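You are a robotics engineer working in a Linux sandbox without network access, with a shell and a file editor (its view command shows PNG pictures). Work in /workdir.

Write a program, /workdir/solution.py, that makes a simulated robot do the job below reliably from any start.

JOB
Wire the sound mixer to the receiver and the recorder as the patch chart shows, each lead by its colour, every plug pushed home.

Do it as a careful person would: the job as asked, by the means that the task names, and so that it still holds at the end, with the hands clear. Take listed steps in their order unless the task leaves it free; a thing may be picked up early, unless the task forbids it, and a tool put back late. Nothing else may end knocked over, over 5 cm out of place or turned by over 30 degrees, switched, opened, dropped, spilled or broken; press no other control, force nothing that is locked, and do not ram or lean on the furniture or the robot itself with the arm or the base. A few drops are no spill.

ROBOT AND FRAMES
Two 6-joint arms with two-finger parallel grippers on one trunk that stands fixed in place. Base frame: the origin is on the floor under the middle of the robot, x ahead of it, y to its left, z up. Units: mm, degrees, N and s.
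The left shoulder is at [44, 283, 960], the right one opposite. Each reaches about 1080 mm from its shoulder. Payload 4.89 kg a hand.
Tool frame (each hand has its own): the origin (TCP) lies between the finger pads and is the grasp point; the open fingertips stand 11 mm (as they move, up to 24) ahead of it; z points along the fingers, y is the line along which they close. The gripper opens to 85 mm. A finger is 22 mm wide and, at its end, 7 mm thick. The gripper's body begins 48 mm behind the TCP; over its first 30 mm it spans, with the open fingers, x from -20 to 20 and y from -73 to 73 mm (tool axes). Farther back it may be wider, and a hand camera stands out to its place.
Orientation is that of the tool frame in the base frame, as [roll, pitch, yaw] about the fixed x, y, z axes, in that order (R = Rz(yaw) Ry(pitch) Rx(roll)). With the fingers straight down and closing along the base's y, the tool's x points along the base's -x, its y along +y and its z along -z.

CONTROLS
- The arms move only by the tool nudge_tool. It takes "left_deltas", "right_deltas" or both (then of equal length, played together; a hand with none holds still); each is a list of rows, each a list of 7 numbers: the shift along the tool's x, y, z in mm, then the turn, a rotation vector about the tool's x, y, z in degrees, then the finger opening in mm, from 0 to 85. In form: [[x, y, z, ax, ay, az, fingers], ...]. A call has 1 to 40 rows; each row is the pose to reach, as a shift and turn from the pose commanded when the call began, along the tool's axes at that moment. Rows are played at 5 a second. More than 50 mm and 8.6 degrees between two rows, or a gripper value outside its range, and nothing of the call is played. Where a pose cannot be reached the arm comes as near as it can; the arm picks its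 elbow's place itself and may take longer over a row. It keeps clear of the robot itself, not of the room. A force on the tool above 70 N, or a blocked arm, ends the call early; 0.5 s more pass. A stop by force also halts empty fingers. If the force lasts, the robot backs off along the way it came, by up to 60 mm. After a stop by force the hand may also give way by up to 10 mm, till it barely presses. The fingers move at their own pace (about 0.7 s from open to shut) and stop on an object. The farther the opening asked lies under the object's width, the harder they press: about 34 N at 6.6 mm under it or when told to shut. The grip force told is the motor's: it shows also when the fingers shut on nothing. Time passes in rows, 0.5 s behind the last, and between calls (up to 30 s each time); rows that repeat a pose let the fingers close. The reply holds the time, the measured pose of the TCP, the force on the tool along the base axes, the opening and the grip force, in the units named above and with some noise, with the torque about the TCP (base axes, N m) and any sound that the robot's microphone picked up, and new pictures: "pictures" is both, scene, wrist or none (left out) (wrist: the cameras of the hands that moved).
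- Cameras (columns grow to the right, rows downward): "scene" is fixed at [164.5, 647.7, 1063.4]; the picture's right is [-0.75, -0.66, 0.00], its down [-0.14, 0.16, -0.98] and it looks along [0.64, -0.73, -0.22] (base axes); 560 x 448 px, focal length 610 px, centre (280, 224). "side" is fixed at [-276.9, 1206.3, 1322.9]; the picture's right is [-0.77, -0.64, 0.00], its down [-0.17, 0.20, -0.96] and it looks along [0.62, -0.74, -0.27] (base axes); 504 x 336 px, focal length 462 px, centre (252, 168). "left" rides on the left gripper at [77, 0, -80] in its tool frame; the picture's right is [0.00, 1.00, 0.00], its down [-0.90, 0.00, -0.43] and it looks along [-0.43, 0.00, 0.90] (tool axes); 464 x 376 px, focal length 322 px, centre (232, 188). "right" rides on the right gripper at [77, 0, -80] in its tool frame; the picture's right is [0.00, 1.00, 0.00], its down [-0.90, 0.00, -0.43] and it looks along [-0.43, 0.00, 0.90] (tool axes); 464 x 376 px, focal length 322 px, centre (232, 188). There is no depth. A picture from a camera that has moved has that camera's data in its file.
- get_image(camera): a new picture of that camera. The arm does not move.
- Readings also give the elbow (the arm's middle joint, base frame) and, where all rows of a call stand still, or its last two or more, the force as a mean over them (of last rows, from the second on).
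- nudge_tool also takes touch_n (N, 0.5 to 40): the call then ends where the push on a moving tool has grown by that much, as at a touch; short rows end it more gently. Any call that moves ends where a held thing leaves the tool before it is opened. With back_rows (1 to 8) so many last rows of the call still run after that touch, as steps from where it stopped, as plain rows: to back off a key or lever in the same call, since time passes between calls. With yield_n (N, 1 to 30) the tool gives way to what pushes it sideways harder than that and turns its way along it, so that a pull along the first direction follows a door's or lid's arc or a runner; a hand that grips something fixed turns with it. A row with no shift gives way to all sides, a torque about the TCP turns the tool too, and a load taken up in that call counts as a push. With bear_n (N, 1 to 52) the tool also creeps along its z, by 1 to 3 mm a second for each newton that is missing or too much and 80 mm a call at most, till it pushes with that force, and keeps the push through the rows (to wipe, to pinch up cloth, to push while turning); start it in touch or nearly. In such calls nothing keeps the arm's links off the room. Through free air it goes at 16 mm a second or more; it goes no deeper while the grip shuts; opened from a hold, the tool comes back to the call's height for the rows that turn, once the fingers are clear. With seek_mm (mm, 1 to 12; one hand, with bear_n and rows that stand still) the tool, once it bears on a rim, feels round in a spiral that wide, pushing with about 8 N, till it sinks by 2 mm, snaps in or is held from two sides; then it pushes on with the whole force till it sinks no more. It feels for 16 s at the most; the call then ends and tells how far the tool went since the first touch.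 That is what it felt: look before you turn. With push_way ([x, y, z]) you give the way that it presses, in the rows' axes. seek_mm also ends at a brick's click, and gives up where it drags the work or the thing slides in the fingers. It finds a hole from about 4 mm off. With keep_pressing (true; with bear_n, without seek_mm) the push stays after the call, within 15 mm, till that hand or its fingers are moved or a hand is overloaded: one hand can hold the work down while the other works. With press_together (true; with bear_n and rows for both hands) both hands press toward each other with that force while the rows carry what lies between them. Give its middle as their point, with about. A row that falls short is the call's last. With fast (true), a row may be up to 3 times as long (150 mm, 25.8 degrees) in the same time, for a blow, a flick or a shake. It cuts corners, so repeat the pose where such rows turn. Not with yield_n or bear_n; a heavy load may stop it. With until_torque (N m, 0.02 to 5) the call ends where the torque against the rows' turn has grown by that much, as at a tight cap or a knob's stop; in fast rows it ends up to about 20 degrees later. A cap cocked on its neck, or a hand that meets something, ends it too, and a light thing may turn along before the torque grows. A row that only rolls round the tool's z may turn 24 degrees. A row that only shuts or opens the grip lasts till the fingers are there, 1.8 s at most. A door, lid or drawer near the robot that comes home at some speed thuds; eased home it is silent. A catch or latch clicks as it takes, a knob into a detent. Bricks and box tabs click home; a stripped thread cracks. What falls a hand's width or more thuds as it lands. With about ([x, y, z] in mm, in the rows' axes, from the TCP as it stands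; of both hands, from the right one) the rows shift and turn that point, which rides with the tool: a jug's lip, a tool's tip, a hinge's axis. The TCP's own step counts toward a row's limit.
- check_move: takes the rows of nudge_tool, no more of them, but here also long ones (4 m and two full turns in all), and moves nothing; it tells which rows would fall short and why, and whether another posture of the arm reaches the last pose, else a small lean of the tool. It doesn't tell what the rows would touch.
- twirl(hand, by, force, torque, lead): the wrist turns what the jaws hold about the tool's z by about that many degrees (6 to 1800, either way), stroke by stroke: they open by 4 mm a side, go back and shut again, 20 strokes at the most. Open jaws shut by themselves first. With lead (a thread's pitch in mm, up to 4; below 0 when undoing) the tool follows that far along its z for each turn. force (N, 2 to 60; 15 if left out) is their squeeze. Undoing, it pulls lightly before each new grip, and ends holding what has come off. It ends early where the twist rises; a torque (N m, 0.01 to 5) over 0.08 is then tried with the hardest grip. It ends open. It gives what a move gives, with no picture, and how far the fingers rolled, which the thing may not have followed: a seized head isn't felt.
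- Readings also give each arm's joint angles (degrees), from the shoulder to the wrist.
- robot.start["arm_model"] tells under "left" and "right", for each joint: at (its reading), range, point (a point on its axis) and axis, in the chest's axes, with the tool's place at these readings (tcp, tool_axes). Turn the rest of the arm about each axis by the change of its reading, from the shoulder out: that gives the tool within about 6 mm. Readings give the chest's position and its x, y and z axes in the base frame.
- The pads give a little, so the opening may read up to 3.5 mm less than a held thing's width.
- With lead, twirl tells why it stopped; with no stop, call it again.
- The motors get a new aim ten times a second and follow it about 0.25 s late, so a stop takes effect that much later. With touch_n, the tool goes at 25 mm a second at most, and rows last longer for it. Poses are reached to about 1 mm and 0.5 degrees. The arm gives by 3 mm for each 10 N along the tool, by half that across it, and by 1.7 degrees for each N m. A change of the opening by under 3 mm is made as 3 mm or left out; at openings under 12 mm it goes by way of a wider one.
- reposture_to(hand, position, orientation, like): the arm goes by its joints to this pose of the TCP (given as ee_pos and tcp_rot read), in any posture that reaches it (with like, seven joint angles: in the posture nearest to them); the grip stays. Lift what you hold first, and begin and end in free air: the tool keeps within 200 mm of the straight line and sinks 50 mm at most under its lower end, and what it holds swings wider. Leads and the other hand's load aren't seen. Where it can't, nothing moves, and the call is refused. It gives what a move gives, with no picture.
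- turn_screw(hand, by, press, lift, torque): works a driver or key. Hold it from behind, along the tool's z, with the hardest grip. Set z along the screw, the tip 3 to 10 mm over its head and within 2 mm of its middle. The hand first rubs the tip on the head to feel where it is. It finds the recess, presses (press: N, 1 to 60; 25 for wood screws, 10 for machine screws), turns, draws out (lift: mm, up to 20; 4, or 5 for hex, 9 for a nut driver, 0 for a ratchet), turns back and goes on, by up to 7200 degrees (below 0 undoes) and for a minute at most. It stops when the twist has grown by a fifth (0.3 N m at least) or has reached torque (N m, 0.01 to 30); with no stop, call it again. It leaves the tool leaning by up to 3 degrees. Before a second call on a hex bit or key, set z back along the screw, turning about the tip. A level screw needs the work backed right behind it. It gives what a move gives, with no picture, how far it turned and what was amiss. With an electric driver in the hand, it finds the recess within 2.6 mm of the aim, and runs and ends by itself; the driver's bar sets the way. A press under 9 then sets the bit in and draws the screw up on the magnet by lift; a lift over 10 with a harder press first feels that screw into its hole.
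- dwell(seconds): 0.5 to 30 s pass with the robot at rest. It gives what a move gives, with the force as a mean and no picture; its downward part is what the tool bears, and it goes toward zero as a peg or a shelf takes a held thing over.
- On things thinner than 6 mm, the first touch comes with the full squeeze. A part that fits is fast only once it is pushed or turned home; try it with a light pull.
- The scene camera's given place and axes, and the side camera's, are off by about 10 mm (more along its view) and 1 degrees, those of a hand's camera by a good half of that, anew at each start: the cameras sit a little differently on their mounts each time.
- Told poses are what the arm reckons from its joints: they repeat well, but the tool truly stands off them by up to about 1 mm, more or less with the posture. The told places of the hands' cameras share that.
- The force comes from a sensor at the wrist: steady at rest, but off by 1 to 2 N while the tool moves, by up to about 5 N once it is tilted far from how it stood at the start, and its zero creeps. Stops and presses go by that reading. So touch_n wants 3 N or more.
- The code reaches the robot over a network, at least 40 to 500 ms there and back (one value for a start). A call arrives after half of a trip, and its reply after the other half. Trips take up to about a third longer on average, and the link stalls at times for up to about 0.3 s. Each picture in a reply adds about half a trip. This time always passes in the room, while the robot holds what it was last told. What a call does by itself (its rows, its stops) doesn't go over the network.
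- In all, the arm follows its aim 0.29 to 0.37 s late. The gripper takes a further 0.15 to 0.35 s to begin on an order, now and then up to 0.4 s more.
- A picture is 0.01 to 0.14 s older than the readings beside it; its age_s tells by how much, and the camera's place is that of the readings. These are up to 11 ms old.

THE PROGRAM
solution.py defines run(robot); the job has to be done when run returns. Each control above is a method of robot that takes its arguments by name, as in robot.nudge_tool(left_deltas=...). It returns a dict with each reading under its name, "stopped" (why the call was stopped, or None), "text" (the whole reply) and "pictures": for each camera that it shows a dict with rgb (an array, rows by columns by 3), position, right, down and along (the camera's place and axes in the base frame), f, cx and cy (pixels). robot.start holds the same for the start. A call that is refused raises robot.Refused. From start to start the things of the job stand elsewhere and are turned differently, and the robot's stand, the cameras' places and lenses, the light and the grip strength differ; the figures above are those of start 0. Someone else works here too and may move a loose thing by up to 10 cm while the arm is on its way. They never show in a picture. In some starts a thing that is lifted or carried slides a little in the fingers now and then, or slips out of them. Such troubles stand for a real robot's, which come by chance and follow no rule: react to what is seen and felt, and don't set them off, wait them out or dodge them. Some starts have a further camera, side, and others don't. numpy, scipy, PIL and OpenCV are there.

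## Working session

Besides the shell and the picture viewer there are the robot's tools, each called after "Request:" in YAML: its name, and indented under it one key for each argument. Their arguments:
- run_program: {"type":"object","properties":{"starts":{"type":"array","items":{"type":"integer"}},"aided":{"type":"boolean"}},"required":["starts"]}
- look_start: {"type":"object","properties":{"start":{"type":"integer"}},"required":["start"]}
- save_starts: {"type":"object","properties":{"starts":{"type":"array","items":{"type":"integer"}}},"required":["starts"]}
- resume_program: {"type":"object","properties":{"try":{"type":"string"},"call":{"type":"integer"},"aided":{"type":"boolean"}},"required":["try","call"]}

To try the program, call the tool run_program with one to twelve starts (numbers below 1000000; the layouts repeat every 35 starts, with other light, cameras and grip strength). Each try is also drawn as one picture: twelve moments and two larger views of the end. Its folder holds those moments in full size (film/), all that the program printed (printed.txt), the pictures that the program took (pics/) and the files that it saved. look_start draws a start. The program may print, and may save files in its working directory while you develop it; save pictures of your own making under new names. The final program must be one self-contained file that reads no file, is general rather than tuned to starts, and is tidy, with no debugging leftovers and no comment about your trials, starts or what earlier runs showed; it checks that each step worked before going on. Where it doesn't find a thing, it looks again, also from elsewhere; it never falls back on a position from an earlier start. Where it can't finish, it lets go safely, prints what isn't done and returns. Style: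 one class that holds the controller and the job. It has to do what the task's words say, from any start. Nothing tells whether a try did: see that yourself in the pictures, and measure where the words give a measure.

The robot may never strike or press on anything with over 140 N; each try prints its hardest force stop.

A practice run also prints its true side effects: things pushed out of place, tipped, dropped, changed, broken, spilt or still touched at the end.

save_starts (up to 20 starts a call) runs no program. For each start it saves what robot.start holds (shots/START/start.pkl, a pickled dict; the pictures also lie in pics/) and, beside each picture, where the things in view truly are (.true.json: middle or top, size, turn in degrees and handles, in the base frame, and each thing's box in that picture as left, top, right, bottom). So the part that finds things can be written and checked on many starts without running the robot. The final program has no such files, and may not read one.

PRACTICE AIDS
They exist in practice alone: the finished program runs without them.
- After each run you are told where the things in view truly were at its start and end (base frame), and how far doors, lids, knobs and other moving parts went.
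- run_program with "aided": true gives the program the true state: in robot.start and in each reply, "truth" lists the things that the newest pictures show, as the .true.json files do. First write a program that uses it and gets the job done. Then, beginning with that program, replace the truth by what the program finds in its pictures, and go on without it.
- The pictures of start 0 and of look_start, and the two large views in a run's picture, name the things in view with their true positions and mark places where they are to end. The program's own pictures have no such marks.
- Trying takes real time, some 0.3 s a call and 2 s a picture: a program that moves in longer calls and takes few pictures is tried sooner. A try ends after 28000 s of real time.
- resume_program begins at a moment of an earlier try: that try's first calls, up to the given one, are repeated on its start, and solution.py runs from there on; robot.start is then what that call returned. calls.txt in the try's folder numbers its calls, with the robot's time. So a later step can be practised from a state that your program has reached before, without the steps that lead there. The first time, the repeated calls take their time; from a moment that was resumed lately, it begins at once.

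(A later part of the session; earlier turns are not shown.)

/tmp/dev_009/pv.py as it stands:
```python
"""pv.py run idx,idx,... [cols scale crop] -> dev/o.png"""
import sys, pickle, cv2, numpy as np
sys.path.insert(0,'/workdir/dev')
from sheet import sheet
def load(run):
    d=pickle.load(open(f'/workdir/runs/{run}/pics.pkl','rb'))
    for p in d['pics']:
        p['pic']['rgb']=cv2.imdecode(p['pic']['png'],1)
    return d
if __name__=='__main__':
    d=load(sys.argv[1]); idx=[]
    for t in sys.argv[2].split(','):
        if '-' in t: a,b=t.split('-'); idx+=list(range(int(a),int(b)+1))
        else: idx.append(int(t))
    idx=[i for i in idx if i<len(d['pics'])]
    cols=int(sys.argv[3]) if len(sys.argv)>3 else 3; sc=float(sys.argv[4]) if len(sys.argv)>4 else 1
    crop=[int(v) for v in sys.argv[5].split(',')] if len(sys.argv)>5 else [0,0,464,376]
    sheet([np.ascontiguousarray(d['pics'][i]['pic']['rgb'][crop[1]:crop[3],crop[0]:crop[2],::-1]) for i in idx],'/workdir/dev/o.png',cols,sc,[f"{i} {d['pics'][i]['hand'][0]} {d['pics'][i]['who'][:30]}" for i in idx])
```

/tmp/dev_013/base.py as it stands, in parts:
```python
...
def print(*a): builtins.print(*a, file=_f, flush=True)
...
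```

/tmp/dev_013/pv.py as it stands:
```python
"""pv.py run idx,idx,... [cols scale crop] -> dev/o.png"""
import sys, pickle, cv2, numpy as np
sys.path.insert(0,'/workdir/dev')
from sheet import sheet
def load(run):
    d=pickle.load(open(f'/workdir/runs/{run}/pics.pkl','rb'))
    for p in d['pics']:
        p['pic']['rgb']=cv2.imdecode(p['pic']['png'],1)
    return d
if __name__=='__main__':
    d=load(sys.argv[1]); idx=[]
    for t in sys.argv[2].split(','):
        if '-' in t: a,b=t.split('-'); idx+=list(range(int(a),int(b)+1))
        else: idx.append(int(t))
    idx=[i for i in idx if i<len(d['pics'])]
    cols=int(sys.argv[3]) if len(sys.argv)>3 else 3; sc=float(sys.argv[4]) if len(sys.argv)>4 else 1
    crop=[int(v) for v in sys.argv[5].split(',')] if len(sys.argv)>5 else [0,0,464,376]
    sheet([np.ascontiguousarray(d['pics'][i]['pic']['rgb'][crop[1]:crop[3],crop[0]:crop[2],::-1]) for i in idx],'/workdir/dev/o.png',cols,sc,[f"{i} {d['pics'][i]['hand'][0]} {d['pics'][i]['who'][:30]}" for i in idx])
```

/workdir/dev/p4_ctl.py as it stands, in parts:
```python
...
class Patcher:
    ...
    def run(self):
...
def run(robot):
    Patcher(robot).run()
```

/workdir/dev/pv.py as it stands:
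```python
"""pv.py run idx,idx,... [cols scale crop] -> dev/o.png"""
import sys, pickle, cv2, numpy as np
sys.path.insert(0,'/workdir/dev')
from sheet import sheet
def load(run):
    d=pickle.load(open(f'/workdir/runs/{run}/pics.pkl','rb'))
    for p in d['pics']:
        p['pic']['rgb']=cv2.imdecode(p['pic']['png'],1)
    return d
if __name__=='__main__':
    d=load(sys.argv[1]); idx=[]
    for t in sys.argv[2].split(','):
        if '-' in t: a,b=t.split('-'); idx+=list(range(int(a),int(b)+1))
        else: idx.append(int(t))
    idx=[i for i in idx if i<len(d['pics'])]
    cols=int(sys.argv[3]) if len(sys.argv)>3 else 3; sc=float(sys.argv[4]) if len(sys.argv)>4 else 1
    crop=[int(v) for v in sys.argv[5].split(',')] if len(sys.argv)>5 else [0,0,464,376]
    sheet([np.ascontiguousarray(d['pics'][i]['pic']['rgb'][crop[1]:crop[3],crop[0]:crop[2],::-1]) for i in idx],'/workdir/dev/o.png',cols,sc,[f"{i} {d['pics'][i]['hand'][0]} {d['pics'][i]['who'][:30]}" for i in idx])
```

View /workdir/dev/o.png

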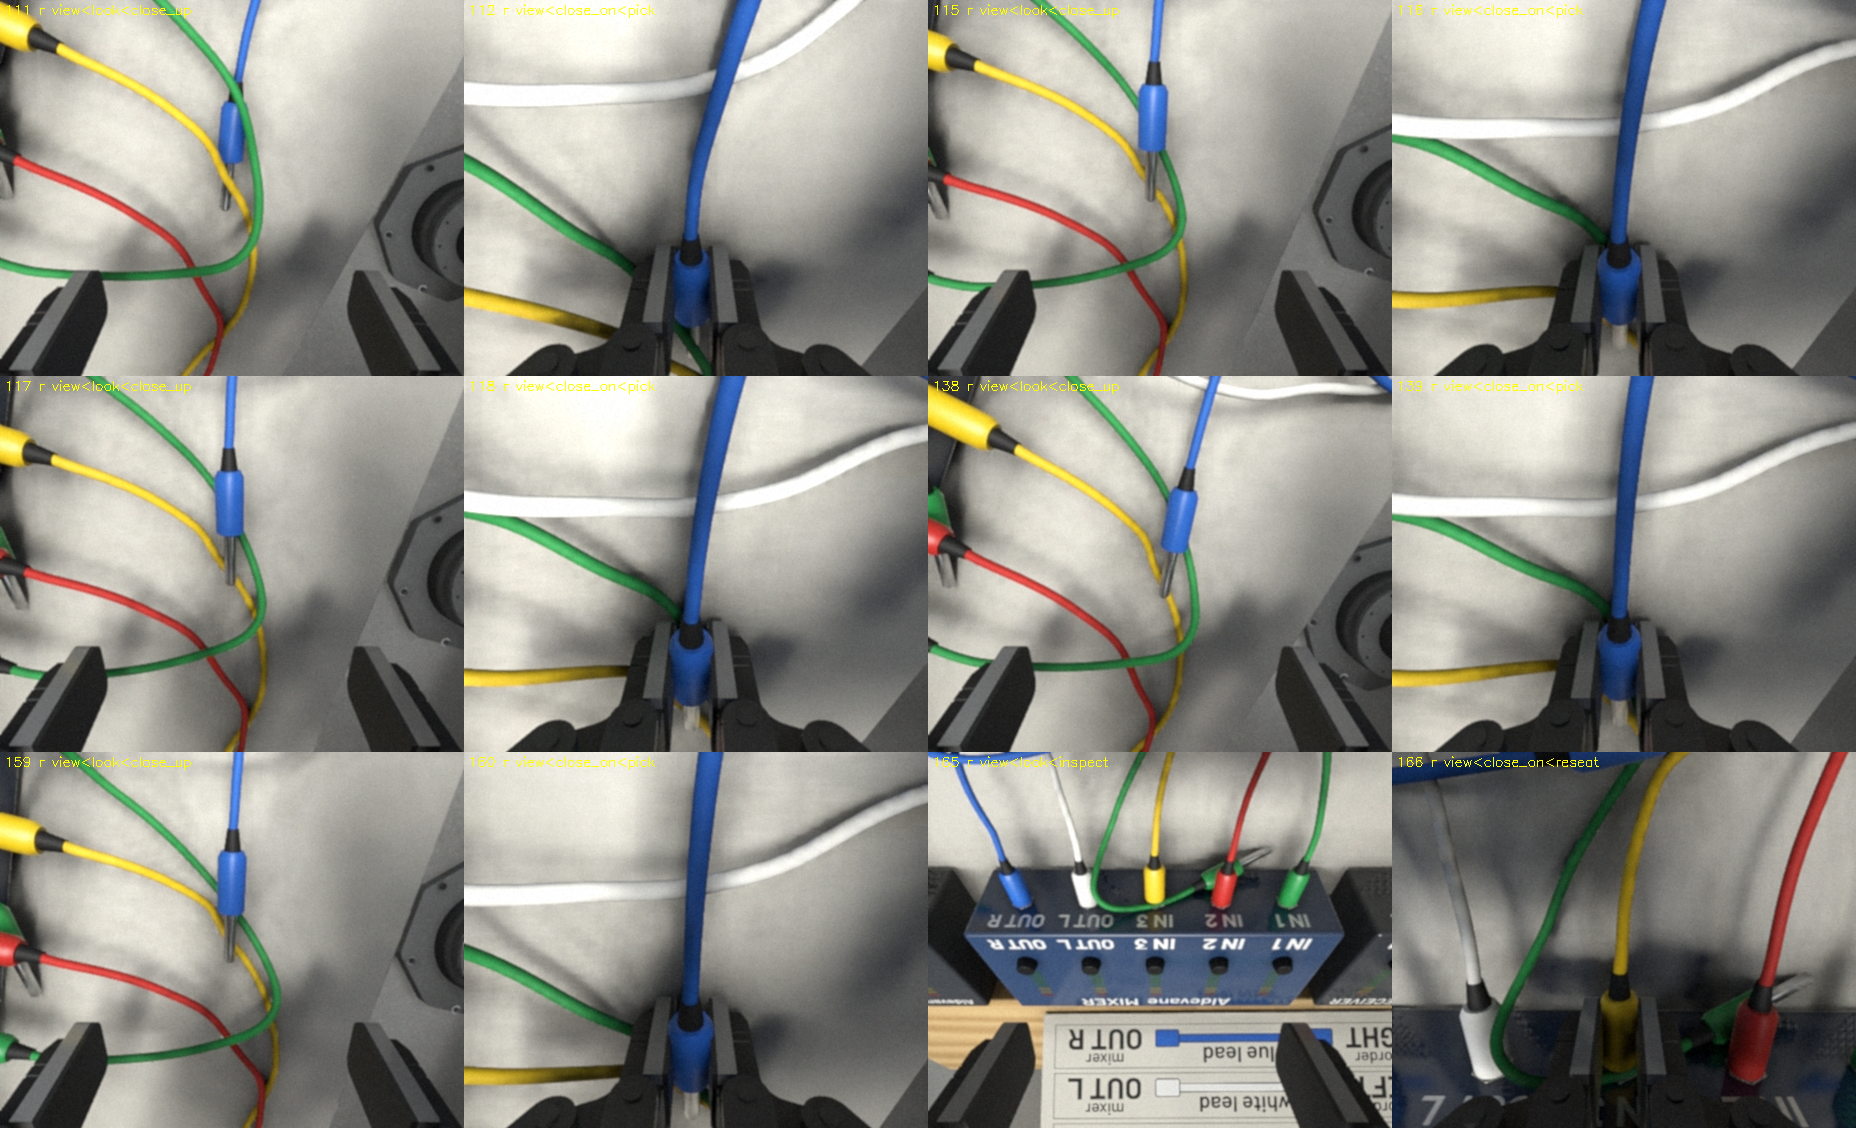

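```bash
cd /workdir && cat > dev/lifts.py <<'E'
import sys,glob,subprocess,re
for r in sorted(sum((glob.glob(f'/workdir/runs/{p}*') for p in sys.argv[1:]),[])):
    name=r.split('/')[-1]
    L=subprocess.run(['python','/workdir/dev/lg.py',name],capture_output=True,text=True).stdout.split('\n')
    for i,l in enumerate(L):
        if ' lift ' in l:
            cut=lambda s: re.sub(r' \| see.*','',s)
            print(name, int(name.split('start')[1])%35, '::', cut(L[i-1])[:75], '=>', re.sub(r' landed.*? lift',' lift',cut(l))[:110])
E
python dev/lifts.py 012 013 014 015; python dev/lg.py 015_start86 | sed 's/ | see.*//' | cut -c1-260
```

```text
012_start10 10 :: @158 p38 OUT R [760.3 -8 746.7 98 ] r r0 t0 c1.9 [0, 66] => @169 p41 RIGHT [777 -454 746.7 -91 ] r r0 t0 c0.0 [0, 0] lift (mixer, OUT R) -141.0 [-569.9] h0.4 box43[860 -8
012_start17 17 :: @190 p45 OUT L [689.1 261.6 747 101.5] l r0 t0 c8.0 [0, 97] => @231 p60 LEFT [689.8 -182.6 747.1 -97.5] r r0 t0 c0.0 [8, 111] lift (mixer, OUT L) 24.9 [-544.9] h-0.1 box62[8
012_start17 17 :: @290 p71 IN 2 [740.5 -153.9 747 -75.5] l r0 t0 c5.0 [0, 16] => @305 p76 HOST [702.9 289.1 747 85 ] l r0 t0 c0.0 [0, 38] lift (mixer, IN 2) 54.5 [544.9] h-0.3 box78[810.5 10.
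012_start2 2 :: @152 p35 OUT R [720.3 106.4 746.9 94.5] r r0 t0 c3.2 [0, 122] => @163 p38 RIGHT [723.1 -340.1 746.9 -92.5] r r0 t0 c0.0 [0, 1] lift (mixer, OUT R) -127.6 [-569.9] h0.2 box40[8
012_start30 30 :: @169 p42 OUT R [787 256.9 746.5 108.5] l r0 t0 c15.2 [0, 47] => @174 p43 RIGHT [802.5 -186.5 746 -90 ] r r10 t0 c11.1 [0, 1] lift (mixer, OUT R) 24.2 [-569.9] h0.2 box45[857.
012_start30 30 :: @200 p47 OUT L [724.5 -38.4 746 91 ] r r0 t0 c0.1 [0, 0] landed 0 22 -0.1 c => @259 p61 BOOM [793.7 364.9 746.5 84 ] l r0 t0 c0.0 [0, 47] lift (mixer, IN 1) 138.1 [569.9] h-0.1 box63[859.6 
012_start31 31 :: @151 p35 OUT R [763.1 32.6 747 95 ] r r0 t0 c2.9 [0, 151] => @162 p38 RIGHT [785.6 -413.5 747 -87 ] r r0 t0 c0.0 [0, 1] lift (mixer, OUT R) -152.9 [-569.9] h0.2 box40[856.
012_start32 32 :: @174 p42 OUT R [788.5 306.5 746.6 109 ] l r0 t0 c10.4 [0, 65] => @179 p43 RIGHT [792 -134.7 746.5 -93 ] r r0 t0 c0.9 [0, 0] lift (mixer, OUT R) 25.6 [-569.9] h0.4 box45[859.1 
012_start32 32 :: @205 p47 OUT L [715.3 10.8 746.5 93 ] r r0 t0 c0.8 [0, 0] landed 0 22 -0.1  => @247 p56 BOOM [808.4 389.8 746.6 82 ] l r-5 t0 c7.3 [0, 0] lift (mixer, IN 1) 110.2 [569.9] h0.2 box58[859 59.
012_start34 34 :: @209 p41 OUT L [693.7 103.3 747.2 83 ] r r0 t0 c2.3 [0, 90] => @224 p46 LEFT [667.1 -343.1 747.2 -94.5] r r0 t0 c0.0 [0, 35] lift (mixer, OUT L) -137.0 [-544.9] h0.8 box48[8
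012_start4 4 :: @76 p29 OUT R [848.5 -76.1 817.6 -65.5] r r10 t40 c52.5 [0, 300] => @79 p30 RIGHT [734.7 -310.1 746.6 -91 ] r r0 t0 c0.0 [0, 2] lift (mixer, OUT R) -209.2 [-569.9] h0.0 box32[812
012_start6 6 :: @153 p35 OUT R [704.3 -15.7 746.5 119 ] r r0 t0 c0.0 [0, 53] => @164 p38 RIGHT [793 -447.5 746.5 -83 ] r r0 t0 c0.0 [0, 1] lift (mixer, OUT R) -140.6 [-569.9] h0.2 box40[859.
014_start43 8 :: @164 p40 OUT R [772.8 207.4 746.8 115 ] l r0 t0 c15.2 [0, 31] => @169 p41 RIGHT [798.8 -233.9 746.5 -90.5] r r5 t0 c5.0 [0, 6] lift (mixer, OUT R) 24.4 [-569.9] h-0.1 box43[85
014_start43 8 :: @195 p45 OUT L [759.1 84.4 746.5 68 ] r r0 t0 c3.9 [0, 54] => @200 p46 LEFT [742.7 -357.6 746.5 -87.5] r r0 t0 c0.0 [0, 73] lift (mixer, OUT L) -97.7 [-544.9] h-0.1 box48[8
014_start49 14 :: @150 p35 OUT R [704.3 -127.2 746.6 122 ] r r0 t0 c0.0 [0, 36] landed 0 18 3 => @272 p73 LEFT [744.2 -353.5 746.6 -83.5] r r0 t0 c0.0 [0, 78] lift (mixer, OUT L) -361.3 [-544.9] h0.2 box75[8
014_start51 16 :: @181 p46 OUT R [730.6 138.1 746.4 113.5] r r0 t0 c4.3 [0, 97] => @196 p51 RIGHT [769.1 -302.2 746.4 -92.5] r r0 t0 c10.1 [0, 0] lift (mixer, OUT R) -94.8 [-569.9] h0.0 box53[8
014_start59 24 :: @180 p40 IN 1 [821.4 -175.2 747.7 -91 ] l r17 t0 c22.7 [0, 2] => @190 p42 IN 1 [821.4 -175.3 747.7 -91 ] l r17 t0 c22.7 [0, 24] lift (mixer, IN 1) 39.0 [569.9] h-0.3 box44[861
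014_start61 26 :: @163 p39 OUT R [756.2 204.3 745.8 80 ] l r-5 t0 c13.0 [0, 211] => @178 p44 RIGHT [739.5 -240.7 746.5 -93 ] r r5 t0 c5.0 [0, 0] lift (mixer, OUT R) -79.8 [-569.9] h0.4 box46[809
014_start63 28 :: @278 p58 IN 3 [645.3 39.9 747.2 -100 ] l r0 t0 c0.0 [0, 0] landed 0 22 -1.0 => @397 p79 BOOM [785.5 216.8 747.2 88.5] l r-20 t10 c40.9 [0, 2] lift (mixer, IN 1) -16.7 [569.9] h0.2 box81[811
014_start66 31 :: @187 p37 OUT R [761.4 20.9 746.6 98.5] r r0 t0 c2.6 [0, 78] => @198 p40 RIGHT [793.6 -425.5 746.6 -85.5] r r0 t0 c0.0 [0, 0] lift (mixer, OUT R) -164.8 [-569.9] h0.2 box42[8
015_start102 32 :: @171 p42 OUT R [799.3 296.8 746.6 110 ] l r0 t0 c10.4 [0, 76] => @176 p43 RIGHT [801 -146.6 747.7 -93 ] r r0 t0 c2.6 [0, 0] lift (mixer, OUT R) 15.7 [-569.9] h0.4 box45[860.4 
015_start102 32 :: @202 p47 OUT L [724.6 8.1 747.7 94.5] r r0 t0 c1.0 [0, 0] landed 0 22 -0.3  => @258 p61 BOOM [810.5 395.7 746.6 81.5] l r-5 t0 c9.7 [0, 53] lift (mixer, IN 1) 115.4 [569.9] h-0.1 box63[860.
015_start121 16 :: @179 p40 OUT R [730.5 140.8 746.4 115 ] r r0 t0 c4.4 [0, 84] => @194 p45 RIGHT [762 -299.3 746.4 -94 ] r r10 t0 c11.4 [0, 0] lift (mixer, OUT R) -92.4 [-569.9] h-0.1 box47[80
015_start156 16 :: @200 p48 OUT R [730.6 142.6 746.9 113.5] r r0 t0 c4.5 [0, 70] => @215 p53 RIGHT [764 -298.5 746.9 -93 ] r r14 t0 c14.0 [0, 1] lift (mixer, OUT R) -91.5 [-569.9] h0.0 box55[804
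015_start75 5 :: @144 p33 OUT R [777.7 -114.7 747.2 94 ] r r0 t0 c0.6 [0, 42] landed -40 12  => @217 p52 LEFT [763.2 -376.4 747.2 -79 ] r r0 t0 c0.0 [0, 98] lift (mixer, OUT L) -114.1 [-544.9] h0.8 box54[86
015_start76 6 :: @157 p37 OUT R [708.5 -10.9 746.7 114 ] r r0 t0 c0.1 [0, 52] => @168 p40 RIGHT [773.7 -449.6 746.7 -85.5] r r0 t0 c0.0 [0, 0] lift (mixer, OUT R) -141.2 [-569.9] h0.2 box42[8
015_start78 8 :: @164 p40 OUT R [771.4 210.1 747.3 114 ] l r0 t0 c15.2 [0, 47] => @169 p41 RIGHT [798.3 -232.6 746.8 -90 ] r r5 t0 c5.0 [0, 0] lift (mixer, OUT R) 26.7 [-569.9] h0.8 box43[851 
015_start78 8 :: @195 p45 OUT L [760.1 82.3 746.8 64 ] r r0 t0 c3.9 [0, 56] => @200 p46 LEFT [742.5 -358.2 746.8 -85.5] r r0 t0 c0.0 [0, 32] lift (mixer, OUT L) -98.0 [-544.9] h0.8 box48[85
015_start78 8 :: @243 p55 IN 1 [804.7 -293.5 746.8 55.5] r r0 t10 c13.0 [0, 0] => @265 p63 BOOM [804.9 -293.3 746.8 55.5] r r0 t10 c13.0 [0, 0] lift (mixer, IN 1) -350.9 [69.9] <thud@275> h-1.
015_start84 14 :: @151 p35 OUT R [700.9 -121.6 746.8 119 ] r r0 t0 c0.0 [0, 20] landed 0 22 1 => @224 p56 LEFT [741.1 -350.6 746.8 -84.5] r r0 t0 c0.0 [0, 98] lift (mixer, OUT L) -361.1 [-544.9] h-0.1 box58[
015_start86 16 :: @170 p37 OUT R [730.3 141.6 747.2 115 ] r r0 t0 c4.4 [0, 64] => @181 p40 RIGHT [766.9 -299.7 747.2 -93 ] r r0 t0 c11.8 [0, 4] lift (mixer, OUT R) -92.3 [-569.9]
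015_start86 16 :: @217 p45 OUT R [730.4 141.2 747.2 115 ] r r0 t0 c4.4 [0, 66] => @222 p46 RIGHT [742 -297 747.2 -94 ] r r0 t0 c0.0 [0, 5] lift (mixer, OUT R) -90.7 [-569.9] h0.0 box48[804 15 

@22 p9 calibration right 35 [5.2 2 -8.5 0.3 -0.1 0 780.5 803.8 15.2 2.6 801.9 -215.7 2.2] [0.2 0.3 0.4]
@45 p20 calibration left 42 [-2.8 -1.3 -0.5 -0.1 -0 -0.2 780.2 804.3 15.5 2.6 809.8 260.1 0.1] [0.2 0.4 0.6]
@54 p23 IN 3 [594 -124.2 746.9 -113 ] l r0 t0 c0.0 [0, 23] landed 0 22 -0.6 closed24 0.0
@73 p25 RIGHT [805 -330.9 747.2 -83.5] r r0 t0 c0.0 [0, 1] landed 0 22 -0.8 closed26 -0.1
@91 p27 LEFT [633.8 -273.3 747.2 -96.5] r r0 t0 c0.0 [0, 0] landed 0 22 -0.7 closed28 0.0
@110 p29 BOOM [754.3 298.2 746.9 92.5] l r-5 t0 c5.0 [0, 5] landed 0 22 -0.6 closed30 -0.4
@127 p31 HOST [710.2 293.6 746.9 87.5] l r0 t0 c0.0 [0, 13] landed 0 22 -0.7 closed32 0.0
@145 p33 GUEST [663.9 306.3 746.9 84.5] l r0 t0 c0.0 [0, 0] landed 0 22 -0.4 closed34 -0.4
@170 p37 OUT R [730.3 141.6 747.2 115 ] r r0 t0 c4.4 [0, 64]
@181 p40 RIGHT [766.9 -299.7 747.2 -93 ] r r0 t0 c11.8 [0, 4] landed 0 22 -0.8 closed41 -0.1 lift (mixer, OUT R) -92.3 [-569.9]
@217 p45 OUT R [730.4 141.2 747.2 115 ] r r0 t0 c4.4 [0, 66]
@222 p46 RIGHT [742 -297 747.2 -94 ] r r0 t0 c0.0 [0, 5] landed 0 22 -0.8 closed47 -0.1 lift (mixer, OUT R) -90.7 [-569.9] h0.0 box48[804 15 2.7] 0.83 h0.0 entered 12.1 pushed T 19.4
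@248 p50 OUT L [669.3 -41 747.2 89.5] r r0 t0 c0.0 [0, 0] landed 0 22 -0.8 closed51 -1.0 h-0.3 box52[804.2 14.9 2.7] 0.94 h-0.1 entered 11.8 pushed T 19.7
@272 p54 IN 1 [735.7 92.9 746.9 -103.5] l r0 t0 c0.0 [0, 2] landed 0 22 -0.6 closed55 0.6 h0.4 box56[805 14.9 2.8] 0.75 h-0.1 entered 11.8 pushed T 29.8
@295 p58 IN 2 [698 61.2 746.9 -94.5] l r0 t0 c0.0 [0, 3] landed 0 22 -0.7 closed59 0.2 h0.2 box60[810.6 17.5 0.4] 0.92 h-0.3 entered 11.5 pushed T 19.9
@318 p62 IN 3 [642.3 38.8 746.9 -96 ] l r0 t0 c0.0 [0, 1] landed 0 22 -0.6 closed63 -0.5 h0.2 box64[811.1 17.6 0.2] 0.92 h-0.3 entered 11.4 pushed T 19.2
@351 p70 BOOM [738.1 464.1 746.9 67.5] l r0 t0 c0.0 [0, 1] landed 0 22 -0.7 closed71 0.0 h-0.1 box72[809.7 260 0.1] 0.91 h-0.7 entered 12.1 pushed T 19.9
@380 p76 GUEST [618.1 313.3 746.9 66 ] l r0 t0 c0.0 [0, 10] landed 0 22 -0.7 closed77 -0.1 h0.0 box78[810.4 259.6 0.3] 0.92 h0.0 entered 11.6 pushed T 19.9
@403 p80 HOST [700.4 427.6 746.9 82 ] l r0 t0 c0.0 [0, 7] landed 0 22 -0.5 closed81 0.2 h0.0 box82[811 260.2 0.1] 0.91 h-0.7 entered 11.9 pushed T 19.3
@433 p86 LEFT [716.5 -407.3 747.2 -77 ] r r0 t0 c0.0 [0, 107] landed -54 12 2.7 closed87 -0.4 h0.0 box88[796.4 -199.4 -9.1] 0.43 box88[797.7 -189.9 -9.4] 0.95 h-0.1 entered 11.5 pushed T 22.7
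@464 p92 RIGHT [663.9 -369.8 747.2 -59.5] r r0 t0 c0.0 [0, 1] landed 0 22 -0.7 closed93 -0.1 h0.6 box94[799.5 -189.4 -10.3] 0.91 h0.6 entered 11.8 pushed T 23.4 box96[811.4 17.5 0.1] 0.96
@486 p96 gaps {IN 1: -0.4, IN 3: -0.6, OUT L: -0.6, IN 2: -0.6, OUT R: -0.6} box97[811.2 260.2 0 ] 0.97
@489 p97 gaps {HOST: 0.0, BOOM: -0.6, GUEST: -0.4} box98[802.3 -192.1 -7.5] 0.96
@492 p98 gaps {RIGHT: -0.6, LEFT: -0.8}
@493 p98 END filled 10 tries {OUT R: 2} real 758
```

```bash
cd /workdir && python dev/lg.py 015_start86 181 234 | cut -c1-200; python dev/pv.py 015_start86 13,21,22,25,35,36,37,38,39,40,42,43,44,45,46,48 4
```

```text
181 402.3 r view<look<close_up [765 -349.5 827.1 -92.5 -0.2 -12.2] F [0.2 0.2 0.2] w 84.7 PIC40 
 spotted [(blue, [766.9, -299.7, 747.2, -93.0], 0.81)]
 pick (recorder, RIGHT) [766.9 -299.7 747.2 -93 ] (right, roll=0, tilt=0, cost=11.8, place=([766.9, -299.7, 747.2, -93 ]), direct=True) [0, 4]
182 403.7 r travel [765 -349.6 864.8 -92.5 -0.2 -12.2] F [-0.1 0.2 -0.9] w 84.7 
183 405.6 r travel<land [766.9 -299 865.1 -92.9 0 0.3] F [-0.5 -0.1 0 ] w 22.0 
184 407.4 r travel<land [766.5 -298.1 840.4 -92.9 0.2 -0.1] F [0.1 0.2 -0.1] w 22.0 
185 410.8 r land<pick<lift_out [767.6 -298.9 773.9 -93.3 -0.4 0 ] F [-0.2 0.2 0.1] w 22.0 
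186 413.4 r land<pick<lift_out [767.4 -298.7 764.1 -92.9 0.1 0 ] F [-0.2 0.5 0.5] w 22.0 TOUCH 
 landed 0 22 -0.8
187 414.4 r pick<lift_out<connect [766.5 -298.8 764.2 -92.9 0.2 -0.1] F [0.2 0.2 -0.7] w 22.0 
188 416.2 r set_fingers<close_on<pick<lift_out [766.5 -298.7 764.3 -92.9 0.1 -0.1] F [-0.2 0 0 ] w 13.9 
189 417.2 r view<close_on<pick [766.5 -298.7 764.3 -92.9 0.1 -0.1] F [-0.1 0.1 0.3] w 13.9 PIC41 
 closed -0.1 (right, middle=([-1.1, 0 , 17.1]), roll=0.0, tilt=-0.1, taken_at=([766.9, -299.7, 747.2, -93 ]))
190 418.7 r carry<pick<lift_out [766.5 -296.8 772.9 -92.9 0.1 -0.1] F [-0.2 0.3 -0.7] w 13.9 TOUCH 
191 420.0 r carry<pick<lift_out [766.5 -296.1 777.4 -92.9 0.1 -0.1] F [0 0.4 -0.1] w 13.9 TOUCH 
192 421.2 r carry<pick<lift_out [766.4 -295.6 780 -92.9 0.1 -0.1] F [-0.3 0.6 -0.5] w 13.9 TOUCH 
 lift (mixer, OUT R) -92.3 [-569.9]
193 422.4 r carry<lift_out<connect [766.7 -294.9 781.3 -92.7 -0.2 0.3] F [0.2 0.2 -0.4] w 13.9 TOUCH 
194 423.6 r carry<lift_out<connect [766.6 -293.5 783.2 -92.3 0 0.4] F [-0.3 0 -0.4] w 13.9 TOUCH 
195 424.9 r carry<lift_out<connect [766.3 -291.5 786.9 -91.4 0.1 0.7] F [-0.3 0.4 -0.6] w 13.9 TOUCH 
196 426.0 r carry<insert<connect [766.3 -291.5 787 -91 0.1 0.8] F [-0.2 0.2 -0.4] w 13.9 TOUCH 
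197 427.1 r carry<insert<connect [765.8 -289.5 787.3 -90.8 0.2 1.2] F [-0.4 0.6 -0.5] w 13.9 TOUCH 
198 428.3 r carry<insert<connect [765.4 -287.3 788.4 -89.6 0.1 1.5] F [-0.7 0.4 -0.8] w 13.9 TOUCH 
199 429.5 r carry<lay_down<connect [766 -286.3 789.1 -87.8 0.1 1.6] F [-0.4 0.5 -0.9] w 13.9 TOUCH 
200 430.6 r carry<lay_down<connect [765.8 -285.2 789.7 -86.1 0.1 1.6] F [0 0.7 -0.4] w 13.9 TOUCH 
201 431.8 r carry<lay_down<connect [765.1 -283.1 789.2 -83.8 0.1 1.5] F [-0.8 0.1 -0.4] w 13.9 TOUCH 
202 433.2 r lay_down<connect<wire [765.8 -285.5 789.2 -73 0.1 1.4] F [-0.2 0.7 -0.2] w 13.9 TOUCH 
203 435.0 r set_fingers<release<lay_down<connect [765.1 -285.7 789.3 -73.2 0.2 1.3] F [-1.9 -2.2 0.5] w 22.0 
204 436.1 r release<lay_down [764.6 -281.7 824.6 -73.1 0.2 1.4] F [-0.1 0.3 -0.7] w 22.0 
205 437.4 r travel [764.1 -281.4 865.2 -73.1 0.2 1.4] F [0.2 0.4 -0.5] w 22.3 
206 441.9 r travel<look [740.3 -95.8 865.7 50.9 -7.3 -8.7] F [-1 0.2 -0.5] w 85.3 
207 443.9 r travel<look [731.4 -35 865.1 92.2 -10 -12.1] F [-1.2 0.3 -0.5] w 85.3 
208 446.2 r travel<look [731.8 -33.7 825.3 92.3 -10 -12.1] F [-1.3 0.1 -0.5] w 85.3 
209 447.2 r view<look<close_up [731.7 -33.8 825.2 92.3 -10 -12.1] F [-1.4 0.2 -0.5] w 85.3 PIC42 
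 spotted []
210 448.8 r travel [731.7 -34 865.3 92.3 -10 -12.1] F [-1.3 0.1 -1.1] w 85.3 
211 452.2 r travel<look [725.4 -86.5 974.2 2.1 -0.1 -9.8] F [0.1 0.8 -0.6] w 85.3 
212 453.2 r view<look<survey [725.5 -86.3 974.2 2.1 -0.1 -9.8] F [0.1 0.7 -0.6] w 85.3 PIC43 
 spotted [(yellow, [642.8, 42.1, 747.2, -95.5], 0.88), (red, [698.2, 65.0, 747.2, -92.0], 0.85), (white, [669.4, -41.5, 747.2, 89.5], 0.82), (green, [735.6, 94.2, 747.2, -103.5], 0.71)]
213 455.0 r travel<look [721.3 12.5 975.3 2.2 0.1 -10.2] F [0.4 0.1 -0.3] w 85.3 
214 456.0 r view<look<survey [721.2 12.6 975.3 2.2 0.2 -10.2] F [0.4 0.3 -0.2] w 85.3 PIC44 
 spotted [(yellow, [643.1, 39.4, 747.2, -95.5], 0.91), (red, [698.7, 63.4, 747.2, -92.0], 0.83), (blue, [731.0, 143.3, 747.2, 117.5], 0.81), (white, [670.0, -42.3, 747.2, 88.0], 0.69), (green, [735.6,
215 460.4 r travel<look [706.9 190.3 865.5 117.6 0.1 -12.2] F [-1.4 -0.1 -0.1] w 85.3 
216 462.7 r travel<look [705.7 190.1 826.7 117.5 -0.4 -12 ] F [-1.3 0.8 -0.4] w 85.3 
217 463.7 r view<look<close_up [705.7 190.1 827 117.5 -0.4 -12 ] F [-1.1 0.4 -0.4] w 85.3 PIC45 
 spotted [(blue, [730.4, 141.2, 747.2, 115.0], 0.89)]
 pick (mixer, OUT R) [730.4 141.2 747.2 115 ] (right, roll=0, tilt=0, cost=4.4, place=([730.4, 141.2, 747.2, 115 ]), direct=True) [0, 66]
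218 465.3 r travel [705.8 190.5 865.2 117.5 -0.4 -11.9] F [-1.2 0 -0.9] w 85.3 
219 469.8 r travel<look [744.2 -172.4 865.4 -23 -0.2 -12 ] F [0.3 1.5 -0.4] w 85.3 
220 472.4 r travel<look [765.6 -353.3 865.7 -92.8 -0.3 -12 ] F [0.3 0.6 -0.2] w 85.3 
221 474.7 r travel<look [764.5 -352.4 826.3 -93.1 0.1 -12 ] F [0.4 0.4 0.4] w 85.3 
222 475.7 r view<look<close_up [764.5 -352.5 826.4 -93.1 0.1 -12 ] F [0.2 0.2 0.4] w 85.3 PIC46 
 spotted [(blue, [742.0, -297.0, 747.2, -94.0], 0.94)]
 pick (recorder, RIGHT) [742 -297 747.2 -94 ] (right, roll=0, tilt=0, cost=0.0, place=([742 , -297 , 747.2, -94 ]), direct=True) [0, 5]
223 477.1 r travel [764.4 -352.2 864.9 -93.1 0.1 -12 ] F [-0.2 0.6 0 ] w 85.3 
224 479.0 r travel<land [742.3 -296.1 866.3 -94 0.1 0.1] F [-0.4 0.3 -0.1] w 22.0 
225 480.8 r travel<land [742 -295.8 839.7 -94 0.1 0.1] F [-0.5 0.6 -0.3] w 22.0 
226 484.2 r land<pick<lift_out [741.9 -296.5 774.2 -94 -0.3 -0.2] F [-0.3 0.5 0.5] w 22.0 
227 487.0 r land<pick<lift_out [742.4 -295.8 764.1 -94 0.1 0.1] F [-0.8 0.4 0.9] w 22.0 TOUCH 
 landed 0 22 -0.8
228 488.0 r pick<lift_out<connect [742.4 -295.8 764.1 -94 0.1 0.1] F [-0.7 0.9 0.6] w 22.0 
229 489.7 r set_fingers<close_on<pick<lift_out [741.6 -295.5 764.6 -94 0.1 0 ] F [-1.1 0.8 1 ] w 13.9 
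230 490.7 r view<close_on<pick [741.6 -295.5 764.6 -94 0.1 0 ] F [-0.9 0.9 1.1] w 13.9 PIC47 
 closed -0.1 (right, middle=([-1.4, 0 , 17.4]), roll=0.0, tilt=0.0, taken_at=([742 , -297 , 747.2, -94 ]))
231 494.3 r carry<pick<lift_out [743 -279.6 830 -94 0.1 0.1] F [-0.7 0.8 -0.6] w 13.9 
 lift (mixer, OUT R) -90.7 [-569.9]
232 514.5 r carry<lift_out<connect [766.2 -78.6 1273.5 2.3 0.2 39.8] F [-1.7 0.3 -1.2] w 13.9 
233 520.1 r lift_out<connect<wire [782.3 -555.1 1272.1 1.9 0.2 40 ] F [-2 1 -0.8] w 13.9 
234 526.1 r lift_out<connect<wire [770.4 -177.2 922.1 2.3 0.1 40 ] F [-1 0.7 -0.6] w 13.9 
```

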